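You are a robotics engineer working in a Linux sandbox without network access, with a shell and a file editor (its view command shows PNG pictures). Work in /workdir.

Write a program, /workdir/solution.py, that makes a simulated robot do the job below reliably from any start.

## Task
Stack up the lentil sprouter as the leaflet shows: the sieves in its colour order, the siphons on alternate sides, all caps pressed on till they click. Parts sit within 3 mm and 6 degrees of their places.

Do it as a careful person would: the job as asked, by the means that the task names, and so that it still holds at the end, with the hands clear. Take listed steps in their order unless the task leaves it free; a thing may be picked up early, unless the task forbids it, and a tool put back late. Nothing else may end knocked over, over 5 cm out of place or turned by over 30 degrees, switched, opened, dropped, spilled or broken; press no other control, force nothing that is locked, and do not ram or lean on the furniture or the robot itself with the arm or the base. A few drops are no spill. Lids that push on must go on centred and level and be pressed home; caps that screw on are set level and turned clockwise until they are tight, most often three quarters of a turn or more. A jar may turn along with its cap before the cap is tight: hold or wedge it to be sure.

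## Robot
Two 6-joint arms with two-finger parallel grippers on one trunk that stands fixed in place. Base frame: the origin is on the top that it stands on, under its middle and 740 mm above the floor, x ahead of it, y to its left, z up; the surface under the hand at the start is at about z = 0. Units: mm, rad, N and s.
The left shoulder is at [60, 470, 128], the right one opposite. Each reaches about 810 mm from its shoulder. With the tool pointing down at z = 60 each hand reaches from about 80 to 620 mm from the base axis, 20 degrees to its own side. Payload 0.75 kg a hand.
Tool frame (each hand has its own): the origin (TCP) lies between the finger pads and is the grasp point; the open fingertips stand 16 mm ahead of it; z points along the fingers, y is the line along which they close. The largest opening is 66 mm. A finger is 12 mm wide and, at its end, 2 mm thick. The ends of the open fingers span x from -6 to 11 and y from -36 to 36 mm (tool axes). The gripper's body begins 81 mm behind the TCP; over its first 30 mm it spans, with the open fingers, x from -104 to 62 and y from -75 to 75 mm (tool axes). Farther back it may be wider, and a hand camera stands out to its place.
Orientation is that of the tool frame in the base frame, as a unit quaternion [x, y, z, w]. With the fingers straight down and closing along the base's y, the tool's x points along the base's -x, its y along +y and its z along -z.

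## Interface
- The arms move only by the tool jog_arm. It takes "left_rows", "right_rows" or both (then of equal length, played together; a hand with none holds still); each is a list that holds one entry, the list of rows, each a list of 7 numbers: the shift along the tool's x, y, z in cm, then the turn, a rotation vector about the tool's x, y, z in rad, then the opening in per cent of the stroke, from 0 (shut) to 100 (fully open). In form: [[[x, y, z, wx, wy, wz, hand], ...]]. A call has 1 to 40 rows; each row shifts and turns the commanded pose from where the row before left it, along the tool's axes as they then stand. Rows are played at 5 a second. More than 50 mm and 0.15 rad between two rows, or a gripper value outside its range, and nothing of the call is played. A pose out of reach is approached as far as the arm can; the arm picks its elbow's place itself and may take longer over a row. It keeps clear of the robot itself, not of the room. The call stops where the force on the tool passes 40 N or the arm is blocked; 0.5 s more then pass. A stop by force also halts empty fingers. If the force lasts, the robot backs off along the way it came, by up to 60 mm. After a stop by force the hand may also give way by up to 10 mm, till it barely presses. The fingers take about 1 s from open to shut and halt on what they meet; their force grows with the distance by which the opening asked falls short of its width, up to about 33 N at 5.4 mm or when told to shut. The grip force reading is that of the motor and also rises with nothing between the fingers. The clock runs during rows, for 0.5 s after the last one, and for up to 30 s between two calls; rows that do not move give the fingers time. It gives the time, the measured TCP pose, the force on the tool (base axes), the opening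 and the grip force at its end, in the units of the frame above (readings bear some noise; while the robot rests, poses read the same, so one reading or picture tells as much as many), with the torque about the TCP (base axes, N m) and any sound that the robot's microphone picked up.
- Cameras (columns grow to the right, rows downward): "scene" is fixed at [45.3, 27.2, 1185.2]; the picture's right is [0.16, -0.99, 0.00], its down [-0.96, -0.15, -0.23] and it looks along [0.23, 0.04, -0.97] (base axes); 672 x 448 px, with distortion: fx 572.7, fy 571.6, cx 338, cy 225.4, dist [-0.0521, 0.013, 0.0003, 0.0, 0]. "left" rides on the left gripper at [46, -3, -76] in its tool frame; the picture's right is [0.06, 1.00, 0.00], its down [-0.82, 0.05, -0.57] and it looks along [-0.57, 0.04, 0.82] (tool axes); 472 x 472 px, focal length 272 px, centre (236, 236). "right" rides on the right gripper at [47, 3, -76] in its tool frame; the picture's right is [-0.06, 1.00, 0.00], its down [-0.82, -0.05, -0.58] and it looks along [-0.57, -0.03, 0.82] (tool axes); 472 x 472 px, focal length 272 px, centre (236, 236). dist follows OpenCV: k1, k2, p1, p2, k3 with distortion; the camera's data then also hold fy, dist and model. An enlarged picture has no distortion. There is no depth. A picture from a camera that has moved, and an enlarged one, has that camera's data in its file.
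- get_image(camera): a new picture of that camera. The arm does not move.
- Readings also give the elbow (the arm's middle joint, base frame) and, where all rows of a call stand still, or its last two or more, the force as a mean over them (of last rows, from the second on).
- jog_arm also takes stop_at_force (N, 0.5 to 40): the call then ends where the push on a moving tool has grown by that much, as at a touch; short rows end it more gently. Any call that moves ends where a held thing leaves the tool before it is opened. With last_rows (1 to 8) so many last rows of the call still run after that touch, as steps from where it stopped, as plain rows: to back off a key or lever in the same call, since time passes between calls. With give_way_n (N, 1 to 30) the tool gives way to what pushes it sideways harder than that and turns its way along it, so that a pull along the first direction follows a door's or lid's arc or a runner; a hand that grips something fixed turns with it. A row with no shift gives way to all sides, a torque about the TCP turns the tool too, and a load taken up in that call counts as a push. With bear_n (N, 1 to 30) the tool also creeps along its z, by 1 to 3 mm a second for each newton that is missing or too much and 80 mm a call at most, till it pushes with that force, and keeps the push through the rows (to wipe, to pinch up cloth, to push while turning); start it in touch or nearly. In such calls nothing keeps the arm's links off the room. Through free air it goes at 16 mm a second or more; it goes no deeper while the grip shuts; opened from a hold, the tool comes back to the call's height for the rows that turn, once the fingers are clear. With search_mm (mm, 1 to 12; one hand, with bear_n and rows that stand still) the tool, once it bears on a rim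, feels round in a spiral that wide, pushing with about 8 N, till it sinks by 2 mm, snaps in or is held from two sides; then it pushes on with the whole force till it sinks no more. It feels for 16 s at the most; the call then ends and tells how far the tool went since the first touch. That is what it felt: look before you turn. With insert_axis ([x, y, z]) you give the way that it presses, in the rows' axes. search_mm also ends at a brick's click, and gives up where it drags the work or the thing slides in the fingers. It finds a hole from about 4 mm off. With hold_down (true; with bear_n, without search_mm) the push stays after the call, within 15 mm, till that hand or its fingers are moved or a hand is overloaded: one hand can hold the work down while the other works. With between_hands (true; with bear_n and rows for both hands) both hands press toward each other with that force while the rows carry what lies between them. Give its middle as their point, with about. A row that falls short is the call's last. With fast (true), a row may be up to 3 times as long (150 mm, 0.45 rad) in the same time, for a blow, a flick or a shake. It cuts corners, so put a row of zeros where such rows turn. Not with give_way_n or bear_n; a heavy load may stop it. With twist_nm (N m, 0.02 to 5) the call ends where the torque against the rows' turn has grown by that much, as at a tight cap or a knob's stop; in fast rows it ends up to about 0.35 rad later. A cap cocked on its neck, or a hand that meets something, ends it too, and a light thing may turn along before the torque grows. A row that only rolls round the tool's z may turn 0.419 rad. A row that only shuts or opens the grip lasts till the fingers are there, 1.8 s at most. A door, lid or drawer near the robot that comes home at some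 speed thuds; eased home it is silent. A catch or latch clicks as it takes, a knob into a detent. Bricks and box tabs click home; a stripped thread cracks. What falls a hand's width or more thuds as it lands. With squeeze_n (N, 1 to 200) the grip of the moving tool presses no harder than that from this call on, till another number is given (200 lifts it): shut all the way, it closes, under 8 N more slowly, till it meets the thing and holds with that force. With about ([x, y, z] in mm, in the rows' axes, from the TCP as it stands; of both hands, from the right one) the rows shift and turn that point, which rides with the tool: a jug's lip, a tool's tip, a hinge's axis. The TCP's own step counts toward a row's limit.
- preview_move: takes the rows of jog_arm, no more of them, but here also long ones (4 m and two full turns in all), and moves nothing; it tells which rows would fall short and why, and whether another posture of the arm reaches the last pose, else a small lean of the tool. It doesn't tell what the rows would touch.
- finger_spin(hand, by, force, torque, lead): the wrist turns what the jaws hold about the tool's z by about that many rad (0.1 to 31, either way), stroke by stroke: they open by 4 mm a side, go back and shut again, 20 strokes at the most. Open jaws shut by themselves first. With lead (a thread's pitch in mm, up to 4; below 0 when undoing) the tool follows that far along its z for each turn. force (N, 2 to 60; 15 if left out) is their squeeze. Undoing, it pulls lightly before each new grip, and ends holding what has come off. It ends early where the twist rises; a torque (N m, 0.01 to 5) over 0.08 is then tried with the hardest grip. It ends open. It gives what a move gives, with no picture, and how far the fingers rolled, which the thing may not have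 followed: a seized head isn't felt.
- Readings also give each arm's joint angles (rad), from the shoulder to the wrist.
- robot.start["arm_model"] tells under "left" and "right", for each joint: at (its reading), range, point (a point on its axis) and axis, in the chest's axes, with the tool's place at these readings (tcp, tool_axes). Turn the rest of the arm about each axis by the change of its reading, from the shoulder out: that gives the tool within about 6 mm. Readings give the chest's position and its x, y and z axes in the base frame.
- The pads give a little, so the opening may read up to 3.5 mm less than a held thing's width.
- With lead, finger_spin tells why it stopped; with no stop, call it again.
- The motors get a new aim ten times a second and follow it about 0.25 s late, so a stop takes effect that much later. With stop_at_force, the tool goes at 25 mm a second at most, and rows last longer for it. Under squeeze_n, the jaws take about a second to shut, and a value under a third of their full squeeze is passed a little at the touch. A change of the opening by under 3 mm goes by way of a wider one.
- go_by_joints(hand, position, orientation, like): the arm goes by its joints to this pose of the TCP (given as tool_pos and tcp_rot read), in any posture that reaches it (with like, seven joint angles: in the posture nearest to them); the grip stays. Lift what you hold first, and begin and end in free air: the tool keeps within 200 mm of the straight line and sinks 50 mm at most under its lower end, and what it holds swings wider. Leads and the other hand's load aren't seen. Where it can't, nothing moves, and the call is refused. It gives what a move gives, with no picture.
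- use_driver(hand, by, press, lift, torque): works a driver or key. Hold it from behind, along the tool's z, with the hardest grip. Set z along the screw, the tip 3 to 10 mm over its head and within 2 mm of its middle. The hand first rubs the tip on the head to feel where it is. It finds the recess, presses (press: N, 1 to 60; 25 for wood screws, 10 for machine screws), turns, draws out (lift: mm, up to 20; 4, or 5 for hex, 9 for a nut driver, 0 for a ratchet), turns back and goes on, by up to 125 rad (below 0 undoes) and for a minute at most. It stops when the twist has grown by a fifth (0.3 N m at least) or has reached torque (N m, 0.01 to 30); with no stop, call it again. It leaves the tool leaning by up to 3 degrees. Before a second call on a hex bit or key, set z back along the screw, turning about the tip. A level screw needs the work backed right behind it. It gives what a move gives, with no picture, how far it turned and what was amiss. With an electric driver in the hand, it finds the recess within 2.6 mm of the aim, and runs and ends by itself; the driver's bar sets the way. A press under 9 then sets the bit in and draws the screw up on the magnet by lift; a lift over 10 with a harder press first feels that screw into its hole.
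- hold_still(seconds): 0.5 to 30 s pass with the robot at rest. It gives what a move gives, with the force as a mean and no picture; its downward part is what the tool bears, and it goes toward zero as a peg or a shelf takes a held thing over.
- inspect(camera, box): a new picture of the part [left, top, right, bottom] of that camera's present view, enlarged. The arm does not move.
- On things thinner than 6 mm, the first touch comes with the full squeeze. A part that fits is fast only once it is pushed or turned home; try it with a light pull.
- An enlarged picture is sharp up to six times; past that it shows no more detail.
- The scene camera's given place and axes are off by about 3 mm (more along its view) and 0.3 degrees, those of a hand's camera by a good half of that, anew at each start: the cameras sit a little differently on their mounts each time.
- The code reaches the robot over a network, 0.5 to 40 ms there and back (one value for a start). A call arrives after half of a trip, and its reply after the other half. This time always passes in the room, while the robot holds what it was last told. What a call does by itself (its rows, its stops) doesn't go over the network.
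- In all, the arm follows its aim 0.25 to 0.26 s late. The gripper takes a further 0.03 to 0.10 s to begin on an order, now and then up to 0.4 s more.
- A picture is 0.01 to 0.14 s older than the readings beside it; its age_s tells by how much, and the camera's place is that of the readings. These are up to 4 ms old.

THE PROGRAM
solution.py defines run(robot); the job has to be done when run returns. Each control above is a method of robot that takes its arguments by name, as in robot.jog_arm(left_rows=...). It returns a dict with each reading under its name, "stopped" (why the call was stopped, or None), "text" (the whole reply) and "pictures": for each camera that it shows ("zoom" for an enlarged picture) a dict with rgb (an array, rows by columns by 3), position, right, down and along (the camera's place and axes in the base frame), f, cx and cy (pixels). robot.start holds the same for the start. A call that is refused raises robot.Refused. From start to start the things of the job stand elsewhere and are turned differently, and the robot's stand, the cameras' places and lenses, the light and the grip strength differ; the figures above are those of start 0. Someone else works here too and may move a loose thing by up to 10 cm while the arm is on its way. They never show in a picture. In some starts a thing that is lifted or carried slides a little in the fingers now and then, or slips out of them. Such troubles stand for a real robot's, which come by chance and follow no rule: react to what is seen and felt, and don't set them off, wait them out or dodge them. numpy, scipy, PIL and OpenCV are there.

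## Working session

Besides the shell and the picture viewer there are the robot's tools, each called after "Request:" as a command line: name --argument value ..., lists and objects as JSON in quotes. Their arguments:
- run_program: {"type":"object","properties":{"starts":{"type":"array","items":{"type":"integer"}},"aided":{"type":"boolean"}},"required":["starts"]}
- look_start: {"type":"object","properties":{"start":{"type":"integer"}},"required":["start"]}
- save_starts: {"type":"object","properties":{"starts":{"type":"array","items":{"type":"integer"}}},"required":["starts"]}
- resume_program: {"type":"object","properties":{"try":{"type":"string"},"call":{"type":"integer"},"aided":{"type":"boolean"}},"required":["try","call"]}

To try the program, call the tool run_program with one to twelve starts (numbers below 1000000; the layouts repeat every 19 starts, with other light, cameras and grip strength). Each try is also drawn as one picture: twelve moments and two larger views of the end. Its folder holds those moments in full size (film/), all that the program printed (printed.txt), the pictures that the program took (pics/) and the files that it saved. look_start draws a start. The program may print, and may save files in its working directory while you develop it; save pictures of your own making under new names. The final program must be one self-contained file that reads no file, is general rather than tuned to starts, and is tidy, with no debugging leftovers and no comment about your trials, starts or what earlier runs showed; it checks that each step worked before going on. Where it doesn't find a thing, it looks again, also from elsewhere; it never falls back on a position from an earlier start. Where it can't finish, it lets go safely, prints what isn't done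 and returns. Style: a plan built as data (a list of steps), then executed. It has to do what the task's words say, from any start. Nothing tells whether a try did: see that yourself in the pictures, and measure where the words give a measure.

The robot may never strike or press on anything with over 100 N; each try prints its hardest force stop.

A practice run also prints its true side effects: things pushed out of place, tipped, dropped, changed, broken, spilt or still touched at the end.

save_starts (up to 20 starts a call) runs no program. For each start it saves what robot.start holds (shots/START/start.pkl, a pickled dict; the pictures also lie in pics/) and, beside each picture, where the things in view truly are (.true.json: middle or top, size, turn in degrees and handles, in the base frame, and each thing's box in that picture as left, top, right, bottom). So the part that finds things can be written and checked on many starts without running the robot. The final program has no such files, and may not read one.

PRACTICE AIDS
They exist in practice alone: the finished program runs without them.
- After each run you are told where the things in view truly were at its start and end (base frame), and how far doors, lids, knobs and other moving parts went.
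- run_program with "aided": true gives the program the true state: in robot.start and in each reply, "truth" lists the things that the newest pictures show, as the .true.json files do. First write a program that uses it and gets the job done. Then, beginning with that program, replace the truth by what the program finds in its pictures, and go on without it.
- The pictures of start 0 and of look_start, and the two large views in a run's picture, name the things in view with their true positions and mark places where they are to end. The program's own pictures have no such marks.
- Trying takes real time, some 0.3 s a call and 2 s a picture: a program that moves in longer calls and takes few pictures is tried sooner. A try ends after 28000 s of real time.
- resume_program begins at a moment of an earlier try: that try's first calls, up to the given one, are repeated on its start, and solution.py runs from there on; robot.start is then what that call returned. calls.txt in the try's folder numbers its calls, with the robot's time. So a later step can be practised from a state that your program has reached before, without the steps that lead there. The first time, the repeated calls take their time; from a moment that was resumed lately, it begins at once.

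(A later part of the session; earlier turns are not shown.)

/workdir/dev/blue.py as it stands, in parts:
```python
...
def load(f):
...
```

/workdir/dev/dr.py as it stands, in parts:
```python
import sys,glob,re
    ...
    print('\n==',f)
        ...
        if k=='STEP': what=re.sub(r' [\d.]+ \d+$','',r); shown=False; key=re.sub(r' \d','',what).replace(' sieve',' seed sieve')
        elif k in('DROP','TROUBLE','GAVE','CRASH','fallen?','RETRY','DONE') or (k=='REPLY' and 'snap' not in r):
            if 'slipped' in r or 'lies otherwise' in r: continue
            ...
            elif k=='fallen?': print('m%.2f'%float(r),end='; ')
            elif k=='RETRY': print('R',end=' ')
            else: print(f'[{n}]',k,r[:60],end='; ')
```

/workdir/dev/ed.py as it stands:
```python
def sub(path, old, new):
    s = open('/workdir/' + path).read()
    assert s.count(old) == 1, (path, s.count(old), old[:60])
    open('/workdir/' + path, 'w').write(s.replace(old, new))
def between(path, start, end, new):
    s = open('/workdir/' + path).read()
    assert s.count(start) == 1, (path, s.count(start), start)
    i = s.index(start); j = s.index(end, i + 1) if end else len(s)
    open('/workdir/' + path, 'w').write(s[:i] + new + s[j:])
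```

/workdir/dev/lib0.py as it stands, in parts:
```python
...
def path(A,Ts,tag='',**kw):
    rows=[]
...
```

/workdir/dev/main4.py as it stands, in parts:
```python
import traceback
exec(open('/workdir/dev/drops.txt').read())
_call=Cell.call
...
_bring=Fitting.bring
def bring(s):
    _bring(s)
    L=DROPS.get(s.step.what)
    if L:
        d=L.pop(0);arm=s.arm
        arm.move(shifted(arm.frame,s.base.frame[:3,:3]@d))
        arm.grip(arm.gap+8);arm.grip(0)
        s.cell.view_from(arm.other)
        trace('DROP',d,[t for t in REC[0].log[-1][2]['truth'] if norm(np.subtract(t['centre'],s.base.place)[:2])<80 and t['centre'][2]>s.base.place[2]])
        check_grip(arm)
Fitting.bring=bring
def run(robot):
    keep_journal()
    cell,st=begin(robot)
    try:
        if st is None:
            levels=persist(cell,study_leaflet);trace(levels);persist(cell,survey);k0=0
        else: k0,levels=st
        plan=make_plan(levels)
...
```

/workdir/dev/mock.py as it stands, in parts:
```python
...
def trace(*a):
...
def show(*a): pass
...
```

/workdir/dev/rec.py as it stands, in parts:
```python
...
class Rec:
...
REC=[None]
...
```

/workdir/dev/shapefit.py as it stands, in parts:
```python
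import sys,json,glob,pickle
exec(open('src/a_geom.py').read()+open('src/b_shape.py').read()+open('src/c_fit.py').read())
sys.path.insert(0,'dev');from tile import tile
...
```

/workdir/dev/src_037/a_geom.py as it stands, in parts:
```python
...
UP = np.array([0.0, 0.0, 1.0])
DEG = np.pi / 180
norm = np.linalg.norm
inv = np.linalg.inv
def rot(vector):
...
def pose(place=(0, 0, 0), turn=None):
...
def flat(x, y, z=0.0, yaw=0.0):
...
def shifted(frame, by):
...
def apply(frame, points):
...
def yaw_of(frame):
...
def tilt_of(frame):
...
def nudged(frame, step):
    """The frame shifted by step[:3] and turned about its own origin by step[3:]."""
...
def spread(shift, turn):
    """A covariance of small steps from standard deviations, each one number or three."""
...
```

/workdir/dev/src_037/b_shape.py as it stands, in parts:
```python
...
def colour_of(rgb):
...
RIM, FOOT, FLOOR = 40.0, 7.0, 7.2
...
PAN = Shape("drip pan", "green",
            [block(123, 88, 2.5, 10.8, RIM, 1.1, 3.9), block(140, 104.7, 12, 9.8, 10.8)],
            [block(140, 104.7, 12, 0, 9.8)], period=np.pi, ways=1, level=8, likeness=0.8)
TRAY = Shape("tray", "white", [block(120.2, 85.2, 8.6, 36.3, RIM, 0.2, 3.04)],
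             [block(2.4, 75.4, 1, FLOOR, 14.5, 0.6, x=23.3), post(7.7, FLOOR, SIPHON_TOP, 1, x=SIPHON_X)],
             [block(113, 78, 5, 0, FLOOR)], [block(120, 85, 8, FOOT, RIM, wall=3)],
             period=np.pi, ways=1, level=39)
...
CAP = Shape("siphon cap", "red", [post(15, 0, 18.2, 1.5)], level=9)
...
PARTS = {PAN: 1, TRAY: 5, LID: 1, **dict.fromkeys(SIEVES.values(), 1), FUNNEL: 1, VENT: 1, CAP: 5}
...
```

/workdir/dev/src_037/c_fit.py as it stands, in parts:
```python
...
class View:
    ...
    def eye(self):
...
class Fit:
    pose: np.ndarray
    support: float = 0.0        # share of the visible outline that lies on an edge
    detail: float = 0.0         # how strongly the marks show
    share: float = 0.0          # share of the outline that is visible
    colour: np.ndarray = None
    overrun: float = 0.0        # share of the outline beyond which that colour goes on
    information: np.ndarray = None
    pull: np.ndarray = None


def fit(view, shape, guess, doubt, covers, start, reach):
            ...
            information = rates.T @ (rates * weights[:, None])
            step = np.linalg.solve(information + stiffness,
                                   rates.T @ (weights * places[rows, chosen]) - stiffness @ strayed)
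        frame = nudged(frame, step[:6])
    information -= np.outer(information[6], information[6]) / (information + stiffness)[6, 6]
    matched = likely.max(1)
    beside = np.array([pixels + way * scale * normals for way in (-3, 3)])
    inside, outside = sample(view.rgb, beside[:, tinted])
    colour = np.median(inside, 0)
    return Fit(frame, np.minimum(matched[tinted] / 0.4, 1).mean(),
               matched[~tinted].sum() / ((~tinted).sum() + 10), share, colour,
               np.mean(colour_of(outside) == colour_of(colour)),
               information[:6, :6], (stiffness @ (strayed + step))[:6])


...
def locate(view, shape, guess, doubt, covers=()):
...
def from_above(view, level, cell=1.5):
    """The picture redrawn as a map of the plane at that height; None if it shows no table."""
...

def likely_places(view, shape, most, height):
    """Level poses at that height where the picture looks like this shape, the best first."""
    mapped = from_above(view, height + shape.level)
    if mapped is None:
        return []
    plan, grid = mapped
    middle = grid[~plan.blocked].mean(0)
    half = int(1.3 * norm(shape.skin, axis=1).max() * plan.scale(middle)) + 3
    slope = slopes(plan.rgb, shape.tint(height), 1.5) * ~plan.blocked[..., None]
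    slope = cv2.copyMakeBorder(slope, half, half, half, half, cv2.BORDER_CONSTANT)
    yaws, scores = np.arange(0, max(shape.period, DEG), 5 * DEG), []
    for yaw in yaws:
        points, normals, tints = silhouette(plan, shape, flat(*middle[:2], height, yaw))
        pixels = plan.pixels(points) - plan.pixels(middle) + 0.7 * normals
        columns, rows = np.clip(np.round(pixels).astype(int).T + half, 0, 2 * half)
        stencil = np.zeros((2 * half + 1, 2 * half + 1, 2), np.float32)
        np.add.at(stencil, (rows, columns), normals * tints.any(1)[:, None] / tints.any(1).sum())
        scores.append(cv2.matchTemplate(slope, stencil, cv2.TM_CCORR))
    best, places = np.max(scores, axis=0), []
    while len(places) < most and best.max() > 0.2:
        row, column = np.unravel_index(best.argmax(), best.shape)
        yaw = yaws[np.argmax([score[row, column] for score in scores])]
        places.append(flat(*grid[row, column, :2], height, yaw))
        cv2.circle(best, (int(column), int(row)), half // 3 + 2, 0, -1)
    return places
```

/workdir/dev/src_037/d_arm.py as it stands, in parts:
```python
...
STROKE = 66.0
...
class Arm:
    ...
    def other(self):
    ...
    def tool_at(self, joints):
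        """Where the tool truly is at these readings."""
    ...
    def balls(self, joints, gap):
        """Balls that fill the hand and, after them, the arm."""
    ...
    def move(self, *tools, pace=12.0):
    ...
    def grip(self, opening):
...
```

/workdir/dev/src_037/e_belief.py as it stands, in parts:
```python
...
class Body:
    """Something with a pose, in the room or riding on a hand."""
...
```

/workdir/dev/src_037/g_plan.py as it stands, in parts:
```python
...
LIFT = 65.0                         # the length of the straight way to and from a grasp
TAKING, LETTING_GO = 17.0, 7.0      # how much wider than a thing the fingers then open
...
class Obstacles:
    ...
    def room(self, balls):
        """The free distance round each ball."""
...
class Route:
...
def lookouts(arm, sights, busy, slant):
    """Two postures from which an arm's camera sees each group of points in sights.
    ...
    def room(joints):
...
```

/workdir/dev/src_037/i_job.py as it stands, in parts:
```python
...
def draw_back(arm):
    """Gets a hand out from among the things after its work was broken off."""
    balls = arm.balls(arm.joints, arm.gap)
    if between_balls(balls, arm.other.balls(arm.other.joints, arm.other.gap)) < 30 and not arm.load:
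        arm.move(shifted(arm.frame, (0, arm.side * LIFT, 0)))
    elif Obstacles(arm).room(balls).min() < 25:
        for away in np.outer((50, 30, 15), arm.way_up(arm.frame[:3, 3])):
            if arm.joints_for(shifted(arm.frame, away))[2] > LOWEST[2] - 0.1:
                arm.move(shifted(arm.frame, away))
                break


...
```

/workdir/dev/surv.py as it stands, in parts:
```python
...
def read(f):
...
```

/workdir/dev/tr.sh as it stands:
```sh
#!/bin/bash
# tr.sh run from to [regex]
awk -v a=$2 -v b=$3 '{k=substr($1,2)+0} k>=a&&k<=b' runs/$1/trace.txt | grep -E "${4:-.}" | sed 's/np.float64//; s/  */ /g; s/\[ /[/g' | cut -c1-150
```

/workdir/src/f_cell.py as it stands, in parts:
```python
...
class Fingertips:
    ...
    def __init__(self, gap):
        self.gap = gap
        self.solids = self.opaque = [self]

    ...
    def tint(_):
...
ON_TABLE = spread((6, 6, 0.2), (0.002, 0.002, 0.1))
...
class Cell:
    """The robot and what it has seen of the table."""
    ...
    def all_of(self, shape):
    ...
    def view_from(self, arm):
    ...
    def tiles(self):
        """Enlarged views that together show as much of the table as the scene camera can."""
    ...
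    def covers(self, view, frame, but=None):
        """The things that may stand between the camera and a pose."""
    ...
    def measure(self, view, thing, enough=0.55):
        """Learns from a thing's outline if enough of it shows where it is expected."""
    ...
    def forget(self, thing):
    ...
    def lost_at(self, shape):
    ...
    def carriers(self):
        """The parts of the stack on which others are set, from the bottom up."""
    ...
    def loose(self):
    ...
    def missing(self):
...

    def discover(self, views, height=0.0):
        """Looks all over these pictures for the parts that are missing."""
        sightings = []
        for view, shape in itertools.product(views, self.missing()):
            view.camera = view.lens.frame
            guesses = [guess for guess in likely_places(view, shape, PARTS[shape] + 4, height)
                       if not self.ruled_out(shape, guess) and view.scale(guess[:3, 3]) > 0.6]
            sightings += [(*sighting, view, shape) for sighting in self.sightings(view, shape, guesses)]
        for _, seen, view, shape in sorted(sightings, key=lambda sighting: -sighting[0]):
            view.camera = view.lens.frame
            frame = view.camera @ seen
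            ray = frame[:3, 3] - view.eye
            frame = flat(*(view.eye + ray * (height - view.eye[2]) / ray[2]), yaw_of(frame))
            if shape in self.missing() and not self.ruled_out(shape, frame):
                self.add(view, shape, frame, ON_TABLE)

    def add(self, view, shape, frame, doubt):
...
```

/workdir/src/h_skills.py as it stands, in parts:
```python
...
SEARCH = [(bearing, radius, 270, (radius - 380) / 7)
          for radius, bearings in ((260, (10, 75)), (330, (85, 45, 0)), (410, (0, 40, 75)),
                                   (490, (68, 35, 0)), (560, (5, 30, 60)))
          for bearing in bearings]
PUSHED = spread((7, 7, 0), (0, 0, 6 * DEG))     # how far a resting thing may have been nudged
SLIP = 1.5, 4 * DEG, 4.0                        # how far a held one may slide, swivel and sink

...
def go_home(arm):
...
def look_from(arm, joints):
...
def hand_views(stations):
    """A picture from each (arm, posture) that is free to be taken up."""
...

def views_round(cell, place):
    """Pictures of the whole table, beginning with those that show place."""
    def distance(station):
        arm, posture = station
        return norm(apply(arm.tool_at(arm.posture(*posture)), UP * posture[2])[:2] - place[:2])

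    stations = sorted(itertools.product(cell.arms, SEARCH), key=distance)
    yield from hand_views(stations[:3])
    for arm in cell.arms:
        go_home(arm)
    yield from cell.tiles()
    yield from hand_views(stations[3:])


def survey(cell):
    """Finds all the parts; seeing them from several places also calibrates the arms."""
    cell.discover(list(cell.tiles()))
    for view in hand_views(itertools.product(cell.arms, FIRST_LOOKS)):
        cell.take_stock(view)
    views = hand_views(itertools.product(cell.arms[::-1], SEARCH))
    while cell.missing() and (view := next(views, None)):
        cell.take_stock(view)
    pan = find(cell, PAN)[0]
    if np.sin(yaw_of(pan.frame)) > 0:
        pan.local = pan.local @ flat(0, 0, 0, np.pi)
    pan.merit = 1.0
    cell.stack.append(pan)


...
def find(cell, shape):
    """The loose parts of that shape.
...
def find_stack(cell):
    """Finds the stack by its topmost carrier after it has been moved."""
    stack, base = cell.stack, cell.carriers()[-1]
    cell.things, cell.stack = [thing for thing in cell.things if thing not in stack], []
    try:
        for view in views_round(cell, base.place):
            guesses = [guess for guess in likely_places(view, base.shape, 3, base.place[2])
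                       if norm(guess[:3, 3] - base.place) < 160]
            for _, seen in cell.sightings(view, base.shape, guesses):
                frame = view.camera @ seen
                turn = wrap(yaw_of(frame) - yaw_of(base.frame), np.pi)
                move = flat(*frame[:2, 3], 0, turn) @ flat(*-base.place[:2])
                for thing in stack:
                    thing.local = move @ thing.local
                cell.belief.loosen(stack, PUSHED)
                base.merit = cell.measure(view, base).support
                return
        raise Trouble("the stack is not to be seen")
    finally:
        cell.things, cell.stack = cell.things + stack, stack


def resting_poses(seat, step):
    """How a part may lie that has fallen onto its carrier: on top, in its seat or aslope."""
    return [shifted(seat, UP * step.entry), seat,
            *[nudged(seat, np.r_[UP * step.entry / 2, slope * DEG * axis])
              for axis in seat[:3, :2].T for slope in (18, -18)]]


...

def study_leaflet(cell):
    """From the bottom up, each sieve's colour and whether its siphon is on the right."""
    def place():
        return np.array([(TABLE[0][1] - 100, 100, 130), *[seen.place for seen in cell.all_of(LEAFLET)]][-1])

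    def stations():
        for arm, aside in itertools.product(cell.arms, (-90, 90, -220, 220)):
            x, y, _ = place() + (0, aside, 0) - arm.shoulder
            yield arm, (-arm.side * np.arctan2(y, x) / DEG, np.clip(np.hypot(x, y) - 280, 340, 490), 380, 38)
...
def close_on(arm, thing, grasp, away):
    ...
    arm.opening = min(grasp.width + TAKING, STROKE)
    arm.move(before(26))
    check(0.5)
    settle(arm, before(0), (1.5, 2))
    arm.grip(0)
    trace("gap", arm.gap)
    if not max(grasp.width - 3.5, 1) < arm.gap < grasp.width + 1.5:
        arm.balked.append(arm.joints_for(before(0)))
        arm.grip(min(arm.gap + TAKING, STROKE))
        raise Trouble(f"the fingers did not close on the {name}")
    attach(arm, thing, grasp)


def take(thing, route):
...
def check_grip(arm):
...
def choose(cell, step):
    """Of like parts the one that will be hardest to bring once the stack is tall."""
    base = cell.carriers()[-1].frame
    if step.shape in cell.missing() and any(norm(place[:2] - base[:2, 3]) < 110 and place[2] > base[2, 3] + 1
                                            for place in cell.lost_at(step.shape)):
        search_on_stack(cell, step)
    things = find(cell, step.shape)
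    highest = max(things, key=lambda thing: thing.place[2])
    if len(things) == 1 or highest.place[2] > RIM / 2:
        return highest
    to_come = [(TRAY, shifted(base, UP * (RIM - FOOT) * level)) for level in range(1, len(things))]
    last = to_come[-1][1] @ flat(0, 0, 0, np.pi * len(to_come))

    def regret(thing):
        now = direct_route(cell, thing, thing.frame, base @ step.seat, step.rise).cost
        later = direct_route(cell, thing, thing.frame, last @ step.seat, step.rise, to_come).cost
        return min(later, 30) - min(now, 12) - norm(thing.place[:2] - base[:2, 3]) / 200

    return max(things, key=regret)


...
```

```bash
cd /workdir && python3 - <<'E'
import sys; sys.path.insert(0,'dev')
from ed import *
sub('src/c_fit.py','''    overrun: float = 0.0        # share of the outline beyond which that colour goes on
''','''    purity: float = 0.0         # share of the outline that has the shape's colour within it
    overrun: float = 0.0        # share of the outline beyond which that colour goes on
''')
sub('src/c_fit.py','''    colour = np.median(inside, 0)
    return Fit(frame, np.minimum(matched[tinted] / 0.4, 1).mean(),
               matched[~tinted].sum() / ((~tinted).sum() + 10), share, colour,
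               np.mean(colour_of(outside) == colour_of(colour)),
''','''    return Fit(frame, np.minimum(matched[tinted] / 0.4, 1).mean(),
               matched[~tinted].sum() / ((~tinted).sum() + 10), share, np.median(inside, 0),
               np.mean(colour_of(inside) == shape.colour), np.mean(colour_of(outside) == shape.colour),
''')
sub('src/c_fit.py','''def likely_places(view, shape, most, height):
    """Level poses at that height where the picture looks like this shape, the best first."""
    mapped = from_above(view, height + shape.level)
''','''def likely_places(view, shape, most, rest):
    """Poses as high and as sloping as rest where the picture looks like this shape, the best first."""
    mapped = from_above(view, apply(rest, UP * shape.level)[2])
''')
sub('src/c_fit.py','''slopes(plan.rgb, shape.tint(height), 1.5)''','''slopes(plan.rgb, shape.tint(rest[2, 3]), 1.5)''')
sub('src/c_fit.py','''    yaws, scores = np.arange(0, max(shape.period, DEG), 5 * DEG), []
''','''    yaws, scores = np.arange(0, 2 * np.pi if tilt_of(rest) else max(shape.period, DEG), 5 * DEG), []
''')
sub('src/c_fit.py','''flat(*middle[:2], height, yaw))''','''flat(*middle[:2], 0, yaw) @ rest)''')
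sub('src/c_fit.py','''flat(*grid[row, column, :2], height, yaw))''','''flat(*grid[row, column, :2], 0, yaw) @ rest)''')
sub('src/f_cell.py','''    def discover(self, views, height=0.0):''','''    def discover(self, views):''')
sub('src/f_cell.py','''PARTS[shape] + 4, height)''','''PARTS[shape] + 4, pose())''')
sub('src/f_cell.py','''flat(*(view.eye + ray * (height - view.eye[2]) / ray[2]), yaw_of(frame))''','''flat(*(view.eye - ray * view.eye[2] / ray[2]), yaw_of(frame))''')
sub('src/h_skills.py','''likely_places(view, base.shape, 3, base.place[2])''','''likely_places(view, base.shape, 3, pose(UP * base.place[2]))''')
between('src/h_skills.py','def views_round(cell, place):','def survey(cell):','''def stations_near(cell, place):
    """The stations of a search, beginning with those that show place."""
    def distance(station):
        arm, posture = station
        return norm(apply(arm.tool_at(arm.posture(*posture)), UP * posture[2])[:2] - place[:2])

    return sorted(itertools.product(cell.arms, SEARCH), key=distance)


def views_round(cell, place):
    """Pictures of the whole table, beginning with those that show place."""
    stations = stations_near(cell, place)
    yield from hand_views(stations[:3])
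    for arm in cell.arms:
        go_home(arm)
    yield from cell.tiles()
    yield from hand_views(stations[3:])


''')
between('src/h_skills.py','def resting_poses(seat, step):','def study_leaflet(cell):','''def fit_askew(cell, shape, guess, views, shift):
    """How well a part that lies anyhow, within about shift of guess, matches the views, and its pose."""
    doubt, merits = spread((shift, shift, 4), np.array([4, 4, 0.7 * shift]) * DEG), {}
    for view in views * 2:
        found = locate(view, shape, guess, doubt, cell.covers(view, guess))
        if found.support < 0.4:
            return 0.0, guess
        guess, doubt = found.pose, inv(inv(doubt) + found.information / 4) + spread(1, DEG)
        merits[view] = found.support * found.share ** 0.2 * (1 + min(1.2 * found.purity, 1)) / 2
        trace("verdict", len(views), "%.2f %.2f %.2f" % (found.support, found.share, found.purity), guess[:3, 3], tilt_of(guess) / DEG)
    return np.mean(list(merits.values())), guess


def best_of(matches):
    return max(matches, key=lambda match: match[0], default=(0.0, None))


def confirm(cell, shape, guesses):
    """Looks from two sides whether a part lies near one of these poses, keeping clear of the first."""
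    thing, views = Body(cell.belief, guesses[0], spread(2, 2 * DEG), shape=shape), []
    cell.things.append(thing)
    arm = min(cell.arms, key=lambda arm: abs(norm(arm.shoulder - thing.place) - 450))
    go_home(arm.other)
    for joints in lookouts(arm, [apply(thing.frame, shape.skin)], [arm.other.balls(arm.other.joints, STROKE)],
                           25 * DEG):
        views.append(look_from(arm, joints))
        cell.measure(views[-1], cell.carriers()[-1])
    cell.things.remove(thing)
    merit, frame = best_of(fit_askew(cell, shape, guess, order, 14)
                           for guess in guesses for order in (views, views[::-1]))
    trace("fallen?", merit)
    if merit > 0.68:
        cell.add(views[-1], shape, frame, spread(2, 2 * DEG))
        show("fallen")
    return merit > 0.68


def search_fallen(cell, step, place):
    """Looks for a part that was dropped near place and may lie askew, on the stack or on other things."""
    shape, seat = step.shape, cell.carriers()[-1].frame @ step.seat
    on_stack = [shifted(seat, UP * step.entry), seat]
    on_stack += [nudged(seat, np.r_[UP * step.entry / 2, slope * DEG * axis])
                 for axis in seat[:3, :2].T for slope in (18, -18)]
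    if norm(place[:2] - seat[:2, 3]) < 130 and confirm(cell, shape, on_stack) or not shape.period:
        return
    slopes = [pose(turn=rot(axis * slope * DEG)) for axis in np.eye(2, 3) for slope in (12, 25, 38)]
    rests = [pose(), pose(UP * RIM), *[shifted(at, -UP * apply(at, shape.skin)[:, 2].min()) for at in slopes]]
    for view in itertools.islice(hand_views(stations_near(cell, place)), 6):
        merit, frame = best_of(fit_askew(cell, shape, guess, [view], 5)
                               for rest in rests for guess in likely_places(view, shape, PARTS[shape] + 1, rest)
                               if all(norm(guess[:2, 3] - like.place[:2]) > 30 for like in cell.all_of(shape)))
        trace("glimpse", merit, frame is not None and (frame[:3, 3], tilt_of(frame) / DEG))
        if merit > 0.68 and confirm(cell, shape, [frame]):
            return


''')
between('src/h_skills.py','''    if step.shape in cell.missing() and any(''','''    to_come = [(TRAY''','''    dropped = [place for place in cell.lost_at(step.shape) if place[2] > RAISED]
    if dropped and step.shape in cell.missing():
        search_fallen(cell, step, dropped[-1])
    things = find(cell, step.shape)
    highest = max(things, key=lambda thing: thing.place[2])
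    if len(things) == 1 or highest.place[2] > RAISED:
        return highest
''')
sub('src/h_skills.py','''SLIP = 1.5''','''RAISED = 3.0                                    # above this height a thing does not stand on the table
SLIP = 1.5''')
sub('src/h_skills.py','''    slopes = [pose(turn=rot(axis * slope * DEG)) for axis in np.eye(2, 3) for slope in (12, 25, 38)]
    rests = [pose(), pose(UP * RIM), *[shifted(at, -UP * apply(at, shape.skin)[:, 2].min()) for at in slopes]]
''','''    rests = [pose(turn=rot(axis * slope * DEG)) for axis in np.eye(2, 3) for slope in (12, 25, 38)]
    rests = [pose(), pose(UP * RIM), *[shifted(at, -UP * apply(at, shape.skin)[:, 2].min()) for at in rests]]
''')
E
python3 - <<'E'
s=open('/workdir/dev/main4.py').read()
i=s.index('def bring(s):');j=s.index('Fitting.bring=bring')
s=s[:i]+'''def bring(s):
    L=DROPS.get(s.step.what);arm=s.arm
    if not L: return _bring(s)
    d=L.pop(0)
    if len(d)==3:
        _bring(s);arm.move(shifted(arm.frame,s.base.frame[:3,:3]@d))
    else:
        o=min([t for t in s.cell.loose() if d[0] in t.shape.name],key=lambda t:norm(t.place-s.thing.place))
        z=o.shape.skin[:,2].max()+d[3]
        arm.move(shifted(arm.frame,UP*40),shifted(arm.frame,(o.place+(d[1],d[2],0)-s.thing.place)*(1,1,0)+UP*40),shifted(arm.frame,o.place+(d[1],d[2],z)-s.thing.place),pace=30)
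    p=s.thing.place
    arm.grip(arm.gap+12)
    if s.thing.shape is TRAY: arm.move(shifted(arm.frame,UP*30))
    arm.grip(0)
    s.cell.view_from(arm)
    trace('DROP',d,[t for t in REC[0].log[-1][2]['truth'] if norm(np.subtract(t['centre'],p)[:2])<80])
    check_grip(arm)
'''+s[j:]
s=s.replace("import traceback","import traceback\nATTEMPTS=12")
open('/workdir/dev/main4.py','w').write(s)
E
cat > dev/drops.txt <<'E'
LAST=5
DROPS={'tray 1':[(75,0,0),(0,-55,0),('tray',40,30,20)],'green sieve':[('sieve',30,30,20),('siphon',20,0,20),(-9,0,0)],'tray 2':[('lid',40,30,20),('tray',-20,70,20)],'orange sieve':[('sieve',-50,10,30),('siphon',-25,15,40)]}
E
bash dev/mk.sh dev/main4.py; sed -i "s/k in('DROP',/k in('glimpse','DROP',/; s/            elif k=='RETRY'/            elif k=='glimpse': print('g%.2f'%float(r.split()[0]),end=' ')\n            elif k=='RETRY'/" dev/dr.py
```

```text
(no output)
```

Request:
run_program --starts '[305,311,322]' --aided true

```text
start 305: the program ran to its end; ended at 41 s after 15 calls; force stops 0; side effects: none; picture: runs/046_start305/film.png
truly, at the start (base frame, mm): drip pan middle [358.0, 35.0, 20.0], turned -90.0 degrees; sprouting tray middle [151.0, -112.0, 20.0], turned -78.0 degrees; green seed sieve middle [420.0, 303.0, 9.0], turned -113.0 degrees; sprouting tray middle [185.0, -270.0, 20.0], turned -139.0 degrees; orange seed sieve middle [289.0, 187.0, 9.0], turned -100.0 degrees; sprouting tray middle [376.0, -138.0, 20.0], turned -87.0 degrees; blue seed sieve middle [474.0, 495.0, 9.0], turned -27.0 degrees; sprouting tray middle [358.0, -310.0, 20.0], turned -93.0 degrees; yellow seed sieve middle [445.0, 163.0, 9.0], turned -109.0 degrees; sprouting tray middle [520.0, -161.0, 20.0], turned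 -92.0 degrees; purple seed sieve middle [337.0, 334.0, 9.0], turned -108.0 degrees; sprouter lid middle [497.0, -348.0, 15.0], turned -69.0 degrees; watering funnel middle [207.0, 13.0, 21.0], turned -85.0 degrees; siphon cap middle [168.0, 190.0, 9.0], turned 43.0 degrees; siphon cap middle [208.0, 153.0, 9.0], turned -81.0 degrees; siphon cap middle [236.0, 367.0, 9.0], turned -61.0 degrees
truly, at the end (base frame, mm): drip pan middle [358.0, 35.0, 20.0], turned -90.0 degrees; sprouting tray middle [151.0, -112.0, 20.0], turned -78.0 degrees; green seed sieve middle [420.0, 303.0, 9.0], turned -113.0 degrees; sprouting tray middle [185.0, -270.0, 20.0], turned -139.0 degrees; orange seed sieve middle [289.0, 187.0, 9.0], turned -100.0 degrees; sprouting tray middle [376.0, -138.0, 20.0], turned -87.0 degrees; blue seed sieve middle [474.0, 495.0, 9.0], turned -27.0 degrees; sprouting tray middle [358.0, -310.0, 20.0], turned -93.0 degrees; yellow seed sieve middle [445.0, 163.0, 9.0], turned -109.0 degrees; sprouting tray middle [520.0, -161.0, 20.0], turned -92.0 degrees; purple seed sieve middle [337.0, 334.0, 9.0], turned -108.0 degrees; sprouter lid middle [497.0, -348.0, 15.0], turned -69.0 degrees; watering funnel middle [207.0, 13.0, 21.0], turned -85.0 degrees; siphon cap middle [168.0, 190.0, 9.0], turned 43.0 degrees; siphon cap middle [208.0, 153.0, 9.0], turned -81.0 degrees; siphon cap middle [236.0, 367.0, 9.0], turned -61.0 degrees

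start 311: the program ran to its end; ended at 44 s after 17 calls; force stops 0; side effects: none; picture: runs/046_start311/film.png
truly, at the start (base frame, mm): drip pan middle [393.0, -1.0, 20.0], turned -90.0 degrees; sprouting tray middle [287.0, -182.0, 20.0], turned -97.0 degrees; green seed sieve middle [433.0, 336.0, 9.0], turned 124.0 degrees; sprouting tray middle [129.0, -249.0, 20.0], turned 46.0 degrees; orange seed sieve middle [290.0, 147.0, 9.0], turned -62.0 degrees; sprouting tray middle [427.0, -160.0, 20.0], turned -83.0 degrees; blue seed sieve middle [291.0, 502.0, 9.0], turned 132.0 degrees; sprouting tray middle [339.0, -403.0, 20.0], turned 42.0 degrees; yellow seed sieve middle [479.0, 127.0, 9.0], turned -58.0 degrees; sprouting tray middle [537.0, -221.0, 20.0], turned -87.0 degrees; purple seed sieve middle [337.0, 403.0, 9.0], turned -54.0 degrees; sprouter lid middle [596.0, -368.0, 15.0], turned -150.0 degrees; watering funnel middle [268.0, -21.0, 21.0], turned -90.0 degrees; siphon cap middle [212.0, -121.0, 9.0], turned -62.0 degrees; siphon cap middle [349.0, 197.0, 9.0], turned 59.0 degrees; siphon cap middle [153.0, 79.0, 9.0], turned -49.0 degrees
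truly, at the end (base frame, mm): drip pan middle [393.0, -1.0, 20.0], turned -90.0 degrees; sprouting tray middle [287.0, -182.0, 20.0], turned -97.0 degrees; green seed sieve middle [433.0, 336.0, 9.0], turned 124.0 degrees; sprouting tray middle [129.0, -249.0, 20.0], turned 46.0 degrees; orange seed sieve middle [290.0, 147.0, 9.0], turned -62.0 degrees; sprouting tray middle [427.0, -160.0, 20.0], turned -83.0 degrees; blue seed sieve middle [291.0, 502.0, 9.0], turned 132.0 degrees; sprouting tray middle [339.0, -403.0, 20.0], turned 42.0 degrees; yellow seed sieve middle [479.0, 127.0, 9.0], turned -58.0 degrees; sprouting tray middle [537.0, -221.0, 20.0], turned -87.0 degrees; purple seed sieve middle [337.0, 403.0, 9.0], turned -54.0 degrees; sprouter lid middle [596.0, -368.0, 15.0], turned -150.0 degrees; watering funnel middle [268.0, -21.0, 21.0], turned -90.0 degrees; siphon cap middle [212.0, -121.0, 9.0], turned -62.0 degrees; siphon cap middle [349.0, 197.0, 9.0], turned 59.0 degrees; siphon cap middle [153.0, 79.0, 9.0], turned -49.0 degrees

start 322: the program ran to its end; ended at 44 s after 15 calls; force stops 0; side effects: none; picture: runs/046_start322/film.png
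truly, at the start (base frame, mm): drip pan middle [393.0, -1.0, 20.0], turned -90.0 degrees; sprouting tray middle [133.0, -72.0, 20.0], turned 145.0 degrees; green seed sieve middle [243.0, 392.0, 9.0], turned -4.0 degrees; sprouting tray middle [255.0, -294.0, 20.0], turned 155.0 degrees; orange seed sieve middle [279.0, 98.0, 9.0], turned -140.0 degrees; sprouting tray middle [398.0, -203.0, 20.0], turned -91.0 degrees; blue seed sieve middle [442.0, 484.0, 9.0], turned -92.0 degrees; sprouting tray middle [348.0, -458.0, 20.0], turned -159.0 degrees; yellow seed sieve middle [475.0, 138.0, 9.0], turned -86.0 degrees; sprouting tray middle [512.0, -231.0, 20.0], turned -100.0 degrees; purple seed sieve middle [335.0, 263.0, 9.0], turned -83.0 degrees; sprouter lid middle [632.0, -380.0, 15.0], turned 116.0 degrees; watering funnel middle [281.0, -72.0, 21.0], turned -96.0 degrees; siphon cap middle [109.0, 284.0, 9.0], turned -83.0 degrees; siphon cap middle [143.0, 49.0, 9.0], turned -3.0 degrees; siphon cap middle [179.0, 200.0, 9.0], turned -66.0 degrees
truly, at the end (base frame, mm): drip pan middle [393.0, -1.0, 20.0], turned -90.0 degrees; sprouting tray middle [133.0, -72.0, 20.0], turned 145.0 degrees; green seed sieve middle [243.0, 392.0, 9.0], turned -4.0 degrees; sprouting tray middle [255.0, -294.0, 20.0], turned 155.0 degrees; orange seed sieve middle [279.0, 98.0, 9.0], turned -140.0 degrees; sprouting tray middle [398.0, -203.0, 20.0], turned -91.0 degrees; blue seed sieve middle [442.0, 484.0, 9.0], turned -92.0 degrees; sprouting tray middle [348.0, -458.0, 20.0], turned -159.0 degrees; yellow seed sieve middle [475.0, 138.0, 9.0], turned -86.0 degrees; sprouting tray middle [512.0, -231.0, 20.0], turned -100.0 degrees; purple seed sieve middle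 [335.0, 263.0, 9.0], turned -83.0 degrees; sprouter lid middle [632.0, -380.0, 15.0], turned 116.0 degrees; watering funnel middle [281.0, -72.0, 21.0], turned -96.0 degrees; siphon cap middle [109.0, 284.0, 9.0], turned -83.0 degrees; siphon cap middle [143.0, 49.0, 9.0], turned -3.0 degrees; siphon cap middle [179.0, 200.0, 9.0], turned -66.0 degrees
```

```bash
cd /workdir; python3 dev/dr.py 046
```

```text
== runs/046_start305/trace.txtTraceback (most recent call last):
  File "/workdir/dev/dr.py", line 13, in <module>
    if not shown: print('\n',what,end=': ');shown=True
           ^^^^^
NameError: name 'shown' is not defined
```

```bash
cd /workdir && tail -12 runs/046_start305/trace.txt | cut -c1-200
```

```text
    found = locate(view, thing.shape, thing.frame, doubt, self.covers(view, thing.frame, thing))
  File "solution.py", line 505, in locate
    return max((fit(view, shape, guess, doubt, covers, start, reach) for start in starts),
               key=lambda result: result.support, default=Fit(guess))
  File "solution.py", line 505, in <genexpr>
    return max((fit(view, shape, guess, doubt, covers, start, reach) for start in starts),
                ~~~^^^^^^^^^^^^^^^^^^^^^^^^^^^^^^^^^^^^^^^^^^^^^^^^^
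  File "solution.py", line 459, in fit
    np.mean(colour_of(inside) == shape.colour), np.mean(colour_of(outside) == shape.colour),
                                 ^^^^^^^^^^^^
AttributeError: 'Fingertips' object has no attribute 'colour'
```

```bash
cd /workdir && python3 - <<'E'
import sys; sys.path.insert(0,'dev')
from ed import *
sub('src/f_cell.py','''        self.gap = gap
        self.solids''','''        self.gap, self.colour = gap, "black"
        self.solids''')
E
bash dev/mk.sh dev/main4.py
```

```text
(no output)
```

Request:
run_program --starts '[300,305,316]' --aided true

```text
start 300: the program ran to its end; ended at 974 s after 409 calls; force stops 0; side effects: none; picture: runs/047_start300/film.png
truly, at the start (base frame, mm): 
truly, at the end (base frame, mm):

start 305: the program ran to its end; ended at 1009 s after 420 calls; force stops 0; side effects: none; picture: runs/047_start305/film.png
truly, at the start (base frame, mm): drip pan middle [358.0, 35.0, 20.0], turned -90.0 degrees; sprouting tray middle [151.0, -112.0, 20.0], turned -78.0 degrees; green seed sieve middle [420.0, 303.0, 9.0], turned -113.0 degrees; sprouting tray middle [185.0, -270.0, 20.0], turned -139.0 degrees; orange seed sieve middle [289.0, 187.0, 9.0], turned -100.0 degrees; sprouting tray middle [376.0, -138.0, 20.0], turned -87.0 degrees; blue seed sieve middle [474.0, 495.0, 9.0], turned -27.0 degrees; sprouting tray middle [358.0, -310.0, 20.0], turned -93.0 degrees; yellow seed sieve middle [445.0, 163.0, 9.0], turned -109.0 degrees; sprouting tray middle [520.0, -161.0, 20.0], turned -92.0 degrees; purple seed sieve middle [337.0, 334.0, 9.0], turned -108.0 degrees; sprouter lid middle [497.0, -348.0, 15.0], turned -69.0 degrees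; watering funnel middle [207.0, 13.0, 21.0], turned -85.0 degrees; siphon cap middle [168.0, 190.0, 9.0], turned 43.0 degrees; siphon cap middle [208.0, 153.0, 9.0], turned -81.0 degrees; siphon cap middle [236.0, 367.0, 9.0], turned -61.0 degrees
truly, at the end (base frame, mm): drip pan middle [358.0, 34.0, 20.0], turned -90.0 degrees; sprouting tray middle [150.0, -111.0, 20.0], turned -78.0 degrees; green seed sieve middle [358.0, 51.0, 49.0], turned -90.0 degrees; sprouting tray middle [358.0, 33.0, 86.0], turned 90.0 degrees; orange seed sieve middle [358.0, 16.0, 82.0], turned 90.0 degrees; sprouting tray middle [359.0, 34.0, 53.0], turned -90.0 degrees; blue seed sieve middle [474.0, 495.0, 9.0], turned -27.0 degrees; sprouting tray middle [358.0, -310.0, 20.0], turned -93.0 degrees; yellow seed sieve middle [445.0, 163.0, 9.0], turned -109.0 degrees; sprouting tray middle [520.0, -161.0, 20.0], turned -92.0 degrees; purple seed sieve middle [337.0, 333.0, 9.0], turned -108.0 degrees; sprouter lid middle [497.0, -348.0, 15.0], turned -69.0 degrees; watering funnel middle [202.0, 18.0, 21.0], turned -84.0 degrees; siphon cap middle [168.0, 190.0, 9.0], turned 43.0 degrees; siphon cap middle [359.0, -8.0, 50.0], turned 90.0 degrees; siphon cap middle [237.0, 366.0, 9.0], turned -61.0 degrees

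start 316: the program ran to its end; ended at 953 s after 434 calls; force stops 0; side effects: none; picture: runs/047_start316/film.png
truly, at the start (base frame, mm): 
truly, at the end (base frame, mm):
```

```bash
cd /workdir; python3 dev/dr.py 047
```

```text
== runs/047_start300/trace.txt

 tray 1: [44] drop(75,0,0) None m0.00; g0.82 m0.92; [72] drop(0,-55,0) z39 t39 m0.00; g0.58 g0.62 g0.74 m0.00; g0.92 m0.94; [104] TROUBLE the fingers did not close on the tray; [118] drop('tray',40,30,20) None g0.93 m0.95; 
 green sieve: [160] drop('sieve',30,30,20) None g0.35 g0.90 m0.94; [180] drop('siphon',20,0,20) None g0.97 m0.99; [200] drop(-9,0,0) None m0.91; 
 tray 2: [275] drop('lid',40,30,20) None g0.88 m0.00; g0.90 m0.87; [313] drop('tray',-20,70,20) None g0.60 g0.84 m0.85; 
 orange sieve: [358] drop('sieve',-50,10,30) None g0.98 m0.96; [375] drop('siphon',-25,15,40) None g0.87 m0.97; [407] DONE ; 
== runs/047_start305/trace.txt

 tray 1: [45] drop(75,0,0) z42 t26 m0.49; g0.92 m0.00; g1.00 m0.98; [80] drop(0,-55,0) z41 t46 m0.43; g0.59 g0.75 m0.84; [108] drop('tray',40,30,20) z51 t31 g0.80 m0.90; [124] TROUBLE the fingers did not close on the tray; [127] TROUBLE the tray is not where it was seen; m0.47; g0.93 m0.94; 
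 green sieve: [172] drop('sieve',30,30,20) z15 t9 g0.99 m0.99; [189] drop('siphon',20,0,20) z21 t19 g0.98 m0.98; [209] drop(-9,0,0) z49 t0 m0.91; 
 tray 2: [282] TROUBLE the tray is not where it was seen; m0.55; g0.52 g0.98 m0.93; [310] drop('lid',40,30,20) z33 t24 g0.98 m0.91; [324] TROUBLE the right arm stopped short; 
 orange sieve: [366] drop('sieve',-50,10,30) z14 t7 g0.99 m0.84; [383] drop('siphon',-25,15,40) z20 t17 g0.97 [388] TROUBLE the left arm stopped short; [417] DONE ; 
== runs/047_start316/trace.txt

 tray 1: [78] drop(75,0,0) None m0.00; g0.81 m0.93; [109] drop(0,-55,0) None m0.41; g0.85 m0.94; [130] TROUBLE the fingers did not close on the tray; [143] drop('tray',40,30,20) None g0.97 m0.90; 
 green sieve: [189] drop('sieve',30,30,20) None g0.82 m0.96; [206] drop('siphon',20,0,20) None g1.00 m1.00; [226] drop(-9,0,0) None m0.93; 
 tray 2: [298] drop('lid',40,30,20) None g0.92 m0.94; [316] drop('tray',-20,70,20) None g0.94 m0.96; R 
 orange sieve: [382] drop('sieve',-50,10,30) None g0.99 m1.00; [400] drop('siphon',-25,15,40) None g0.72 m1.00; [432] DONE ; 
```

```bash
cd /workdir && python3 - <<'E'
import pickle,numpy as np
L=pickle.load(open('runs/047_start305/log.pkl','rb'))
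for n in (323,324,387,388):
    name,kw,r=L[n]
    print(n,name,[ (k,len(v[0])) for k,v in kw.items() if 'rows' in k],[l for l in r['text'].split('\n') if 'joint angles' in l or 'tool_pos' in l or 'row' in l or 'reach' in l])
E
bash dev/tr.sh 047_start305 316 326 | grep -v verdict | sed 's/np.float64//g; s/\(\.[0-9][0-9]\)[0-9]*/\1/g' | cut -c1-130;  bash dev/tr.sh 047_start305 384 390 | grep -v verdict | sed 's/np.float64//g; s/\(\.[0-9][0-9]\)[0-9]*/\1/g' | cut -c1-130
```

```text
323 jog_arm [('right_rows', 7)] ['left_tool_pos: [315.8, 470.8, 302.8]', 'left_joint angles: [-0.005, -0.318, 0.0, 1.649, 0.005, 1.805, -0.009]', 'right_tool_pos: [524.5, -326.6, 130.3]', 'right_joint angles: [0.541, 0.867, 0.0, 0.752, -0.705, 2.028, -1.703]']
324 jog_arm [('right_rows', 16)] ['left_tool_pos: [315.7, 470.8, 302.8]', 'left_joint angles: [-0.005, -0.318, 0.0, 1.649, 0.005, 1.805, -0.009]', 'right_tool_pos: [515.9, -303.8, 168.2]', 'right_joint angles: [0.579, 0.923, 0.0, 0.517, -0.754, 2.194, -1.801]', 'right hand out of reach, approached as far as the arm can: row 5 (row 5: joint 5 at its end (1 is at the shoulder); short by 9.0 mm and 0.0 rad)']
387 get_image [] []
388 jog_arm [('left_rows', 18)] ['left_tool_pos: [169.8, 377.2, 98.4]', 'left_joint angles: [0.298, -0.459, 0.0, 2.52, 0.293, 1.372, -0.077]', "left hand out of reach, approached as far as the arm can: row 4 (row 4: the arm would meet the robot's body; short by 18.0 mm and 0.105 rad)", 'right_tool_pos: [316.4, -471.4, 302.1]', 'right_joint angles: [-0.002, -0.318, 0.0, 1.653, -0.002, 1.799, -0.002]']
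[316] fallen? 0.91
[316] add tray [550.88 -332.97 16.34]
[316] fallen H tray 0.95/1.00
[316] route tray [550.77 -333.1 16.35] 5.10 ('right', (12, (-0.69)))
[318] take H tray 0.84/0.55
[320] take H tray 0.84/0.66
[321] settle [0.13 -1. 0.37]
[322] gap 2.0
[324] TROUBLE the right arm stopped short
[385] glimpse 0.97 (array([210.02, 367.77, 3.87]), (16.74))
[385] lookouts [(-30, (1.4)), (60, (1.1))]
[388] TROUBLE the left arm stopped short
[388] route orange sieve [210.02 367.77 3.87] 3.89 ('left', (5, (-0.41)))
```

```bash
cd /workdir && python3 - <<'E'
import sys; sys.path.insert(0,'dev')
from ed import *
sub('src/h_skills.py','''        arm.grip(min(arm.gap + TAKING, STROKE))
        raise Trouble''','''        arm.grip(min(arm.gap + TAKING, STROKE))
        arm.move(shifted(arm.frame, away * LIFT))
        if thing.place[2] > RAISED and not thing.hand:
            cell.forget(thing)
        raise Trouble''')
sub('src/i_job.py','''.room(balls).min() < 25:''','''.room(balls).min() < RIM + 5:''')
E
cat > dev/probe.py <<'E'
def run(robot):
    robot=REC[0]=Rec(robot);robot.first=0
    robot.start['pictures']={c:robot.get_image(camera=c)['pictures'][c] for c in('scene','left','right')}
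    cell=Cell(robot);arm=cell.arms[0]
    cell.things.append(Body(cell.belief,flat(398,75,0,np.pi/2),ON_TABLE,shape=PAN))
    for j in lookouts(arm,[apply(flat(300,180),CAP.skin)],[arm.other.balls(arm.other.joints,STROKE)],40*DEG):
        look_from(arm,j)
    print(robot.log[-1][2]['truth'])
E
bash dev/mk.sh dev/probe.py
```

```text
(no output)
```

Request:
resume_program --try "045_start300" --call 140 --aided true

```text
start 300: the program ran to its end; ended at 287 s after 8 calls; force stops 0; side effects: none; picture: runs/048_start300/film.png
truly, at the start (base frame, mm): 
truly, at the end (base frame, mm): drip pan middle [393.0, 70.0, 20.0], turned -90.0 degrees; sprouting tray middle [285.0, -144.0, 20.0], turned -90.0 degrees; green seed sieve middle [425.0, 333.0, 9.0], turned -78.0 degrees; sprouting tray middle [95.0, -222.0, 20.0], turned -101.0 degrees; orange seed sieve middle [307.0, 249.0, 9.0], turned -105.0 degrees; sprouting tray middle [403.0, -110.0, 20.0], turned -90.0 degrees; blue seed sieve middle [402.0, 551.0, 9.0], turned -14.0 degrees; sprouting tray middle [354.0, -307.0, 20.0], turned -111.0 degrees; yellow seed sieve middle [473.0, 220.0, 9.0], turned -90.0 degrees; sprouting tray middle [559.0, -76.0, 20.0], turned -84.0 degrees; purple seed sieve middle [320.0, 422.0, 9.0], turned -113.0 degrees; sprouter lid middle [511.0, -310.0, 15.0], turned -79.0 degrees; watering funnel middle [290.0, 94.0, 21.0], turned -56.0 degrees; siphon cap middle [300.0, 166.0, 7.0], turned -38.0 degrees; siphon cap middle [279.0, 199.0, 9.0], turned 129.0 degrees; siphon cap middle [315.0, 220.0, 15.0], turned 96.0 degrees
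[{'name': 'drip pan', 'centre': [393.0, 70.0, 20.0], 'size': [140.0, 105.0, 40.0], 'yaw': -90.0, 'tilt': 0, 'foot_top_z': [0.0, 40.0]}, {'name': 'sprouting tray', 'centre': [285.0, -144.0, 20.0], 'size': [120.0, 85.0, 40.0], 'yaw': -90.0, 'tilt': 0, 'foot_top_z': [0.0, 40.0]}, {'name': 'green seed sieve', 'centre': [425.0, 333.0, 9.0], 'size': [76.0, 76.0, 18.0], 'yaw': -78.0, 'tilt': 0, 'foot_top_z': [0.0, 19.0]}, {'name': 'sprouting tray', 'centre': [95.0, -222.0, 20.0], 'size': [120.0, 85.0, 40.0], 'yaw': -101.0, 'tilt': 0, 'foot_top_z': [0.0, 40.0]}, {'name': 'orange seed sieve', 'centre': [307.0, 249.0, 9.0], 'size': [76.0, 76.0, 18.0], 'yaw': -105.0, 'tilt': 0, 'foot_top_z': [0.0, 19.0]}, {'name': 'sprouting tray', 'centre': [403.0, -110.0, 20.0], 'size': [120.0, 85.0, 40.0], 'yaw': -90.0, 'tilt': 0, 'foot_top_z': [0.0, 40.0]}, {'name': 'blue seed sieve', 'centre': [402.0, 551.0, 9.0], 'size': [76.0, 76.0, 18.0], 'yaw': -14.0, 'tilt': 0, 'foot_top_z': [0.0, 19.0]}, {'name': 'sprouting tray', 'centre': [354.0, -307.0, 20.0], 'size': [120.0, 85.0, 40.0], 'yaw': -111.0, 'tilt': 0, 'foot_top_z': [0.0, 40.0]}, {'name': 'yellow seed sieve', 'centre': [473.0, 220.0, 9.0], 'size': [76.0, 76.0, 18.0], 'yaw': -90.0, 'tilt': 0, 'foot_top_z': [0.0, 19.0]}, {'name': 'sprouting tray', 'centre': [559.0, -76.0, 20.0], 'size': [120.0, 85.0, 40.0], 'yaw': -84.0, 'tilt': 0, 'foot_top_z': [0.0, 40.0]}, {'name': 'purple seed sieve', 'centre': [320.0, 422.0, 9.0], 'size': [76.0, 76.0, 18.0], 'yaw': -113.0, 'tilt': 0, 'foot_top_z': [0.0, 19.0]}, {'name': 'sprouter lid', 'centre': [511.0, -310.0, 15.0], 'size': [120.0, 85.0, 30.0], 'yaw': -79.0, 'tilt': 0, 'foot_top_z': [0.0, 30.0]}, {'name': 'watering funnel', 'centre': [290.0, 94.0, 21.0], 'size': [50.0, 50.0, 42.0], 'yaw': -56.0, 'tilt':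 180, 'foot_top_z': [0.0, 42.0]}, {'name': 'siphon cap', 'centre': [300.0, 166.0, 7.0], 'size': [15.0, 15.0, 18.0], 'yaw': -38.0, 'tilt': 88, 'foot_top_z': [0.0, 15.0]}, {'name': 'siphon cap', 'centre': [279.0, 199.0, 9.0], 'size': [15.0, 15.0, 18.0], 'yaw': 129.0, 'tilt': 180, 'foot_top_z': [0.0, 19.0]}, {'name': 'siphon cap', 'centre': [315.0, 220.0, 15.0], 'size': [15.0, 15.0, 18.0], 'yaw': 96.0, 'tilt': 90, 'foot_top_z': [5.0, 26.0]}]
```

```bash
cd /workdir && ls runs/048*/pics | tail -3; python3 - <<'E'
import cv2,glob,numpy as np
F=sorted(glob.glob('runs/048*/pics/*.png'))[-2:]
cv2.imwrite('view/a.jpg',np.hstack([cv2.resize(cv2.imread(f)[:260,100:380],None,fx=2.6,fy=2.6,interpolation=cv2.INTER_CUBIC) for f in F]))
E
grep -o "'name': '[a-z ]*cap'[^}]*" runs/048*/printed.txt | cut -c1-140
```

```text
174_left.png
176_left.json
176_left.png
'name': 'siphon cap', 'centre': [300.0, 166.0, 7.0], 'size': [15.0, 15.0, 18.0], 'yaw': -38.0, 'tilt': 88, 'foot_top_z': [0.0, 15.0]
'name': 'siphon cap', 'centre': [279.0, 199.0, 9.0], 'size': [15.0, 15.0, 18.0], 'yaw': 129.0, 'tilt': 180, 'foot_top_z': [0.0, 19.0]
'name': 'siphon cap', 'centre': [315.0, 220.0, 15.0], 'size': [15.0, 15.0, 18.0], 'yaw': 96.0, 'tilt': 90, 'foot_top_z': [5.0, 26.0]
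```

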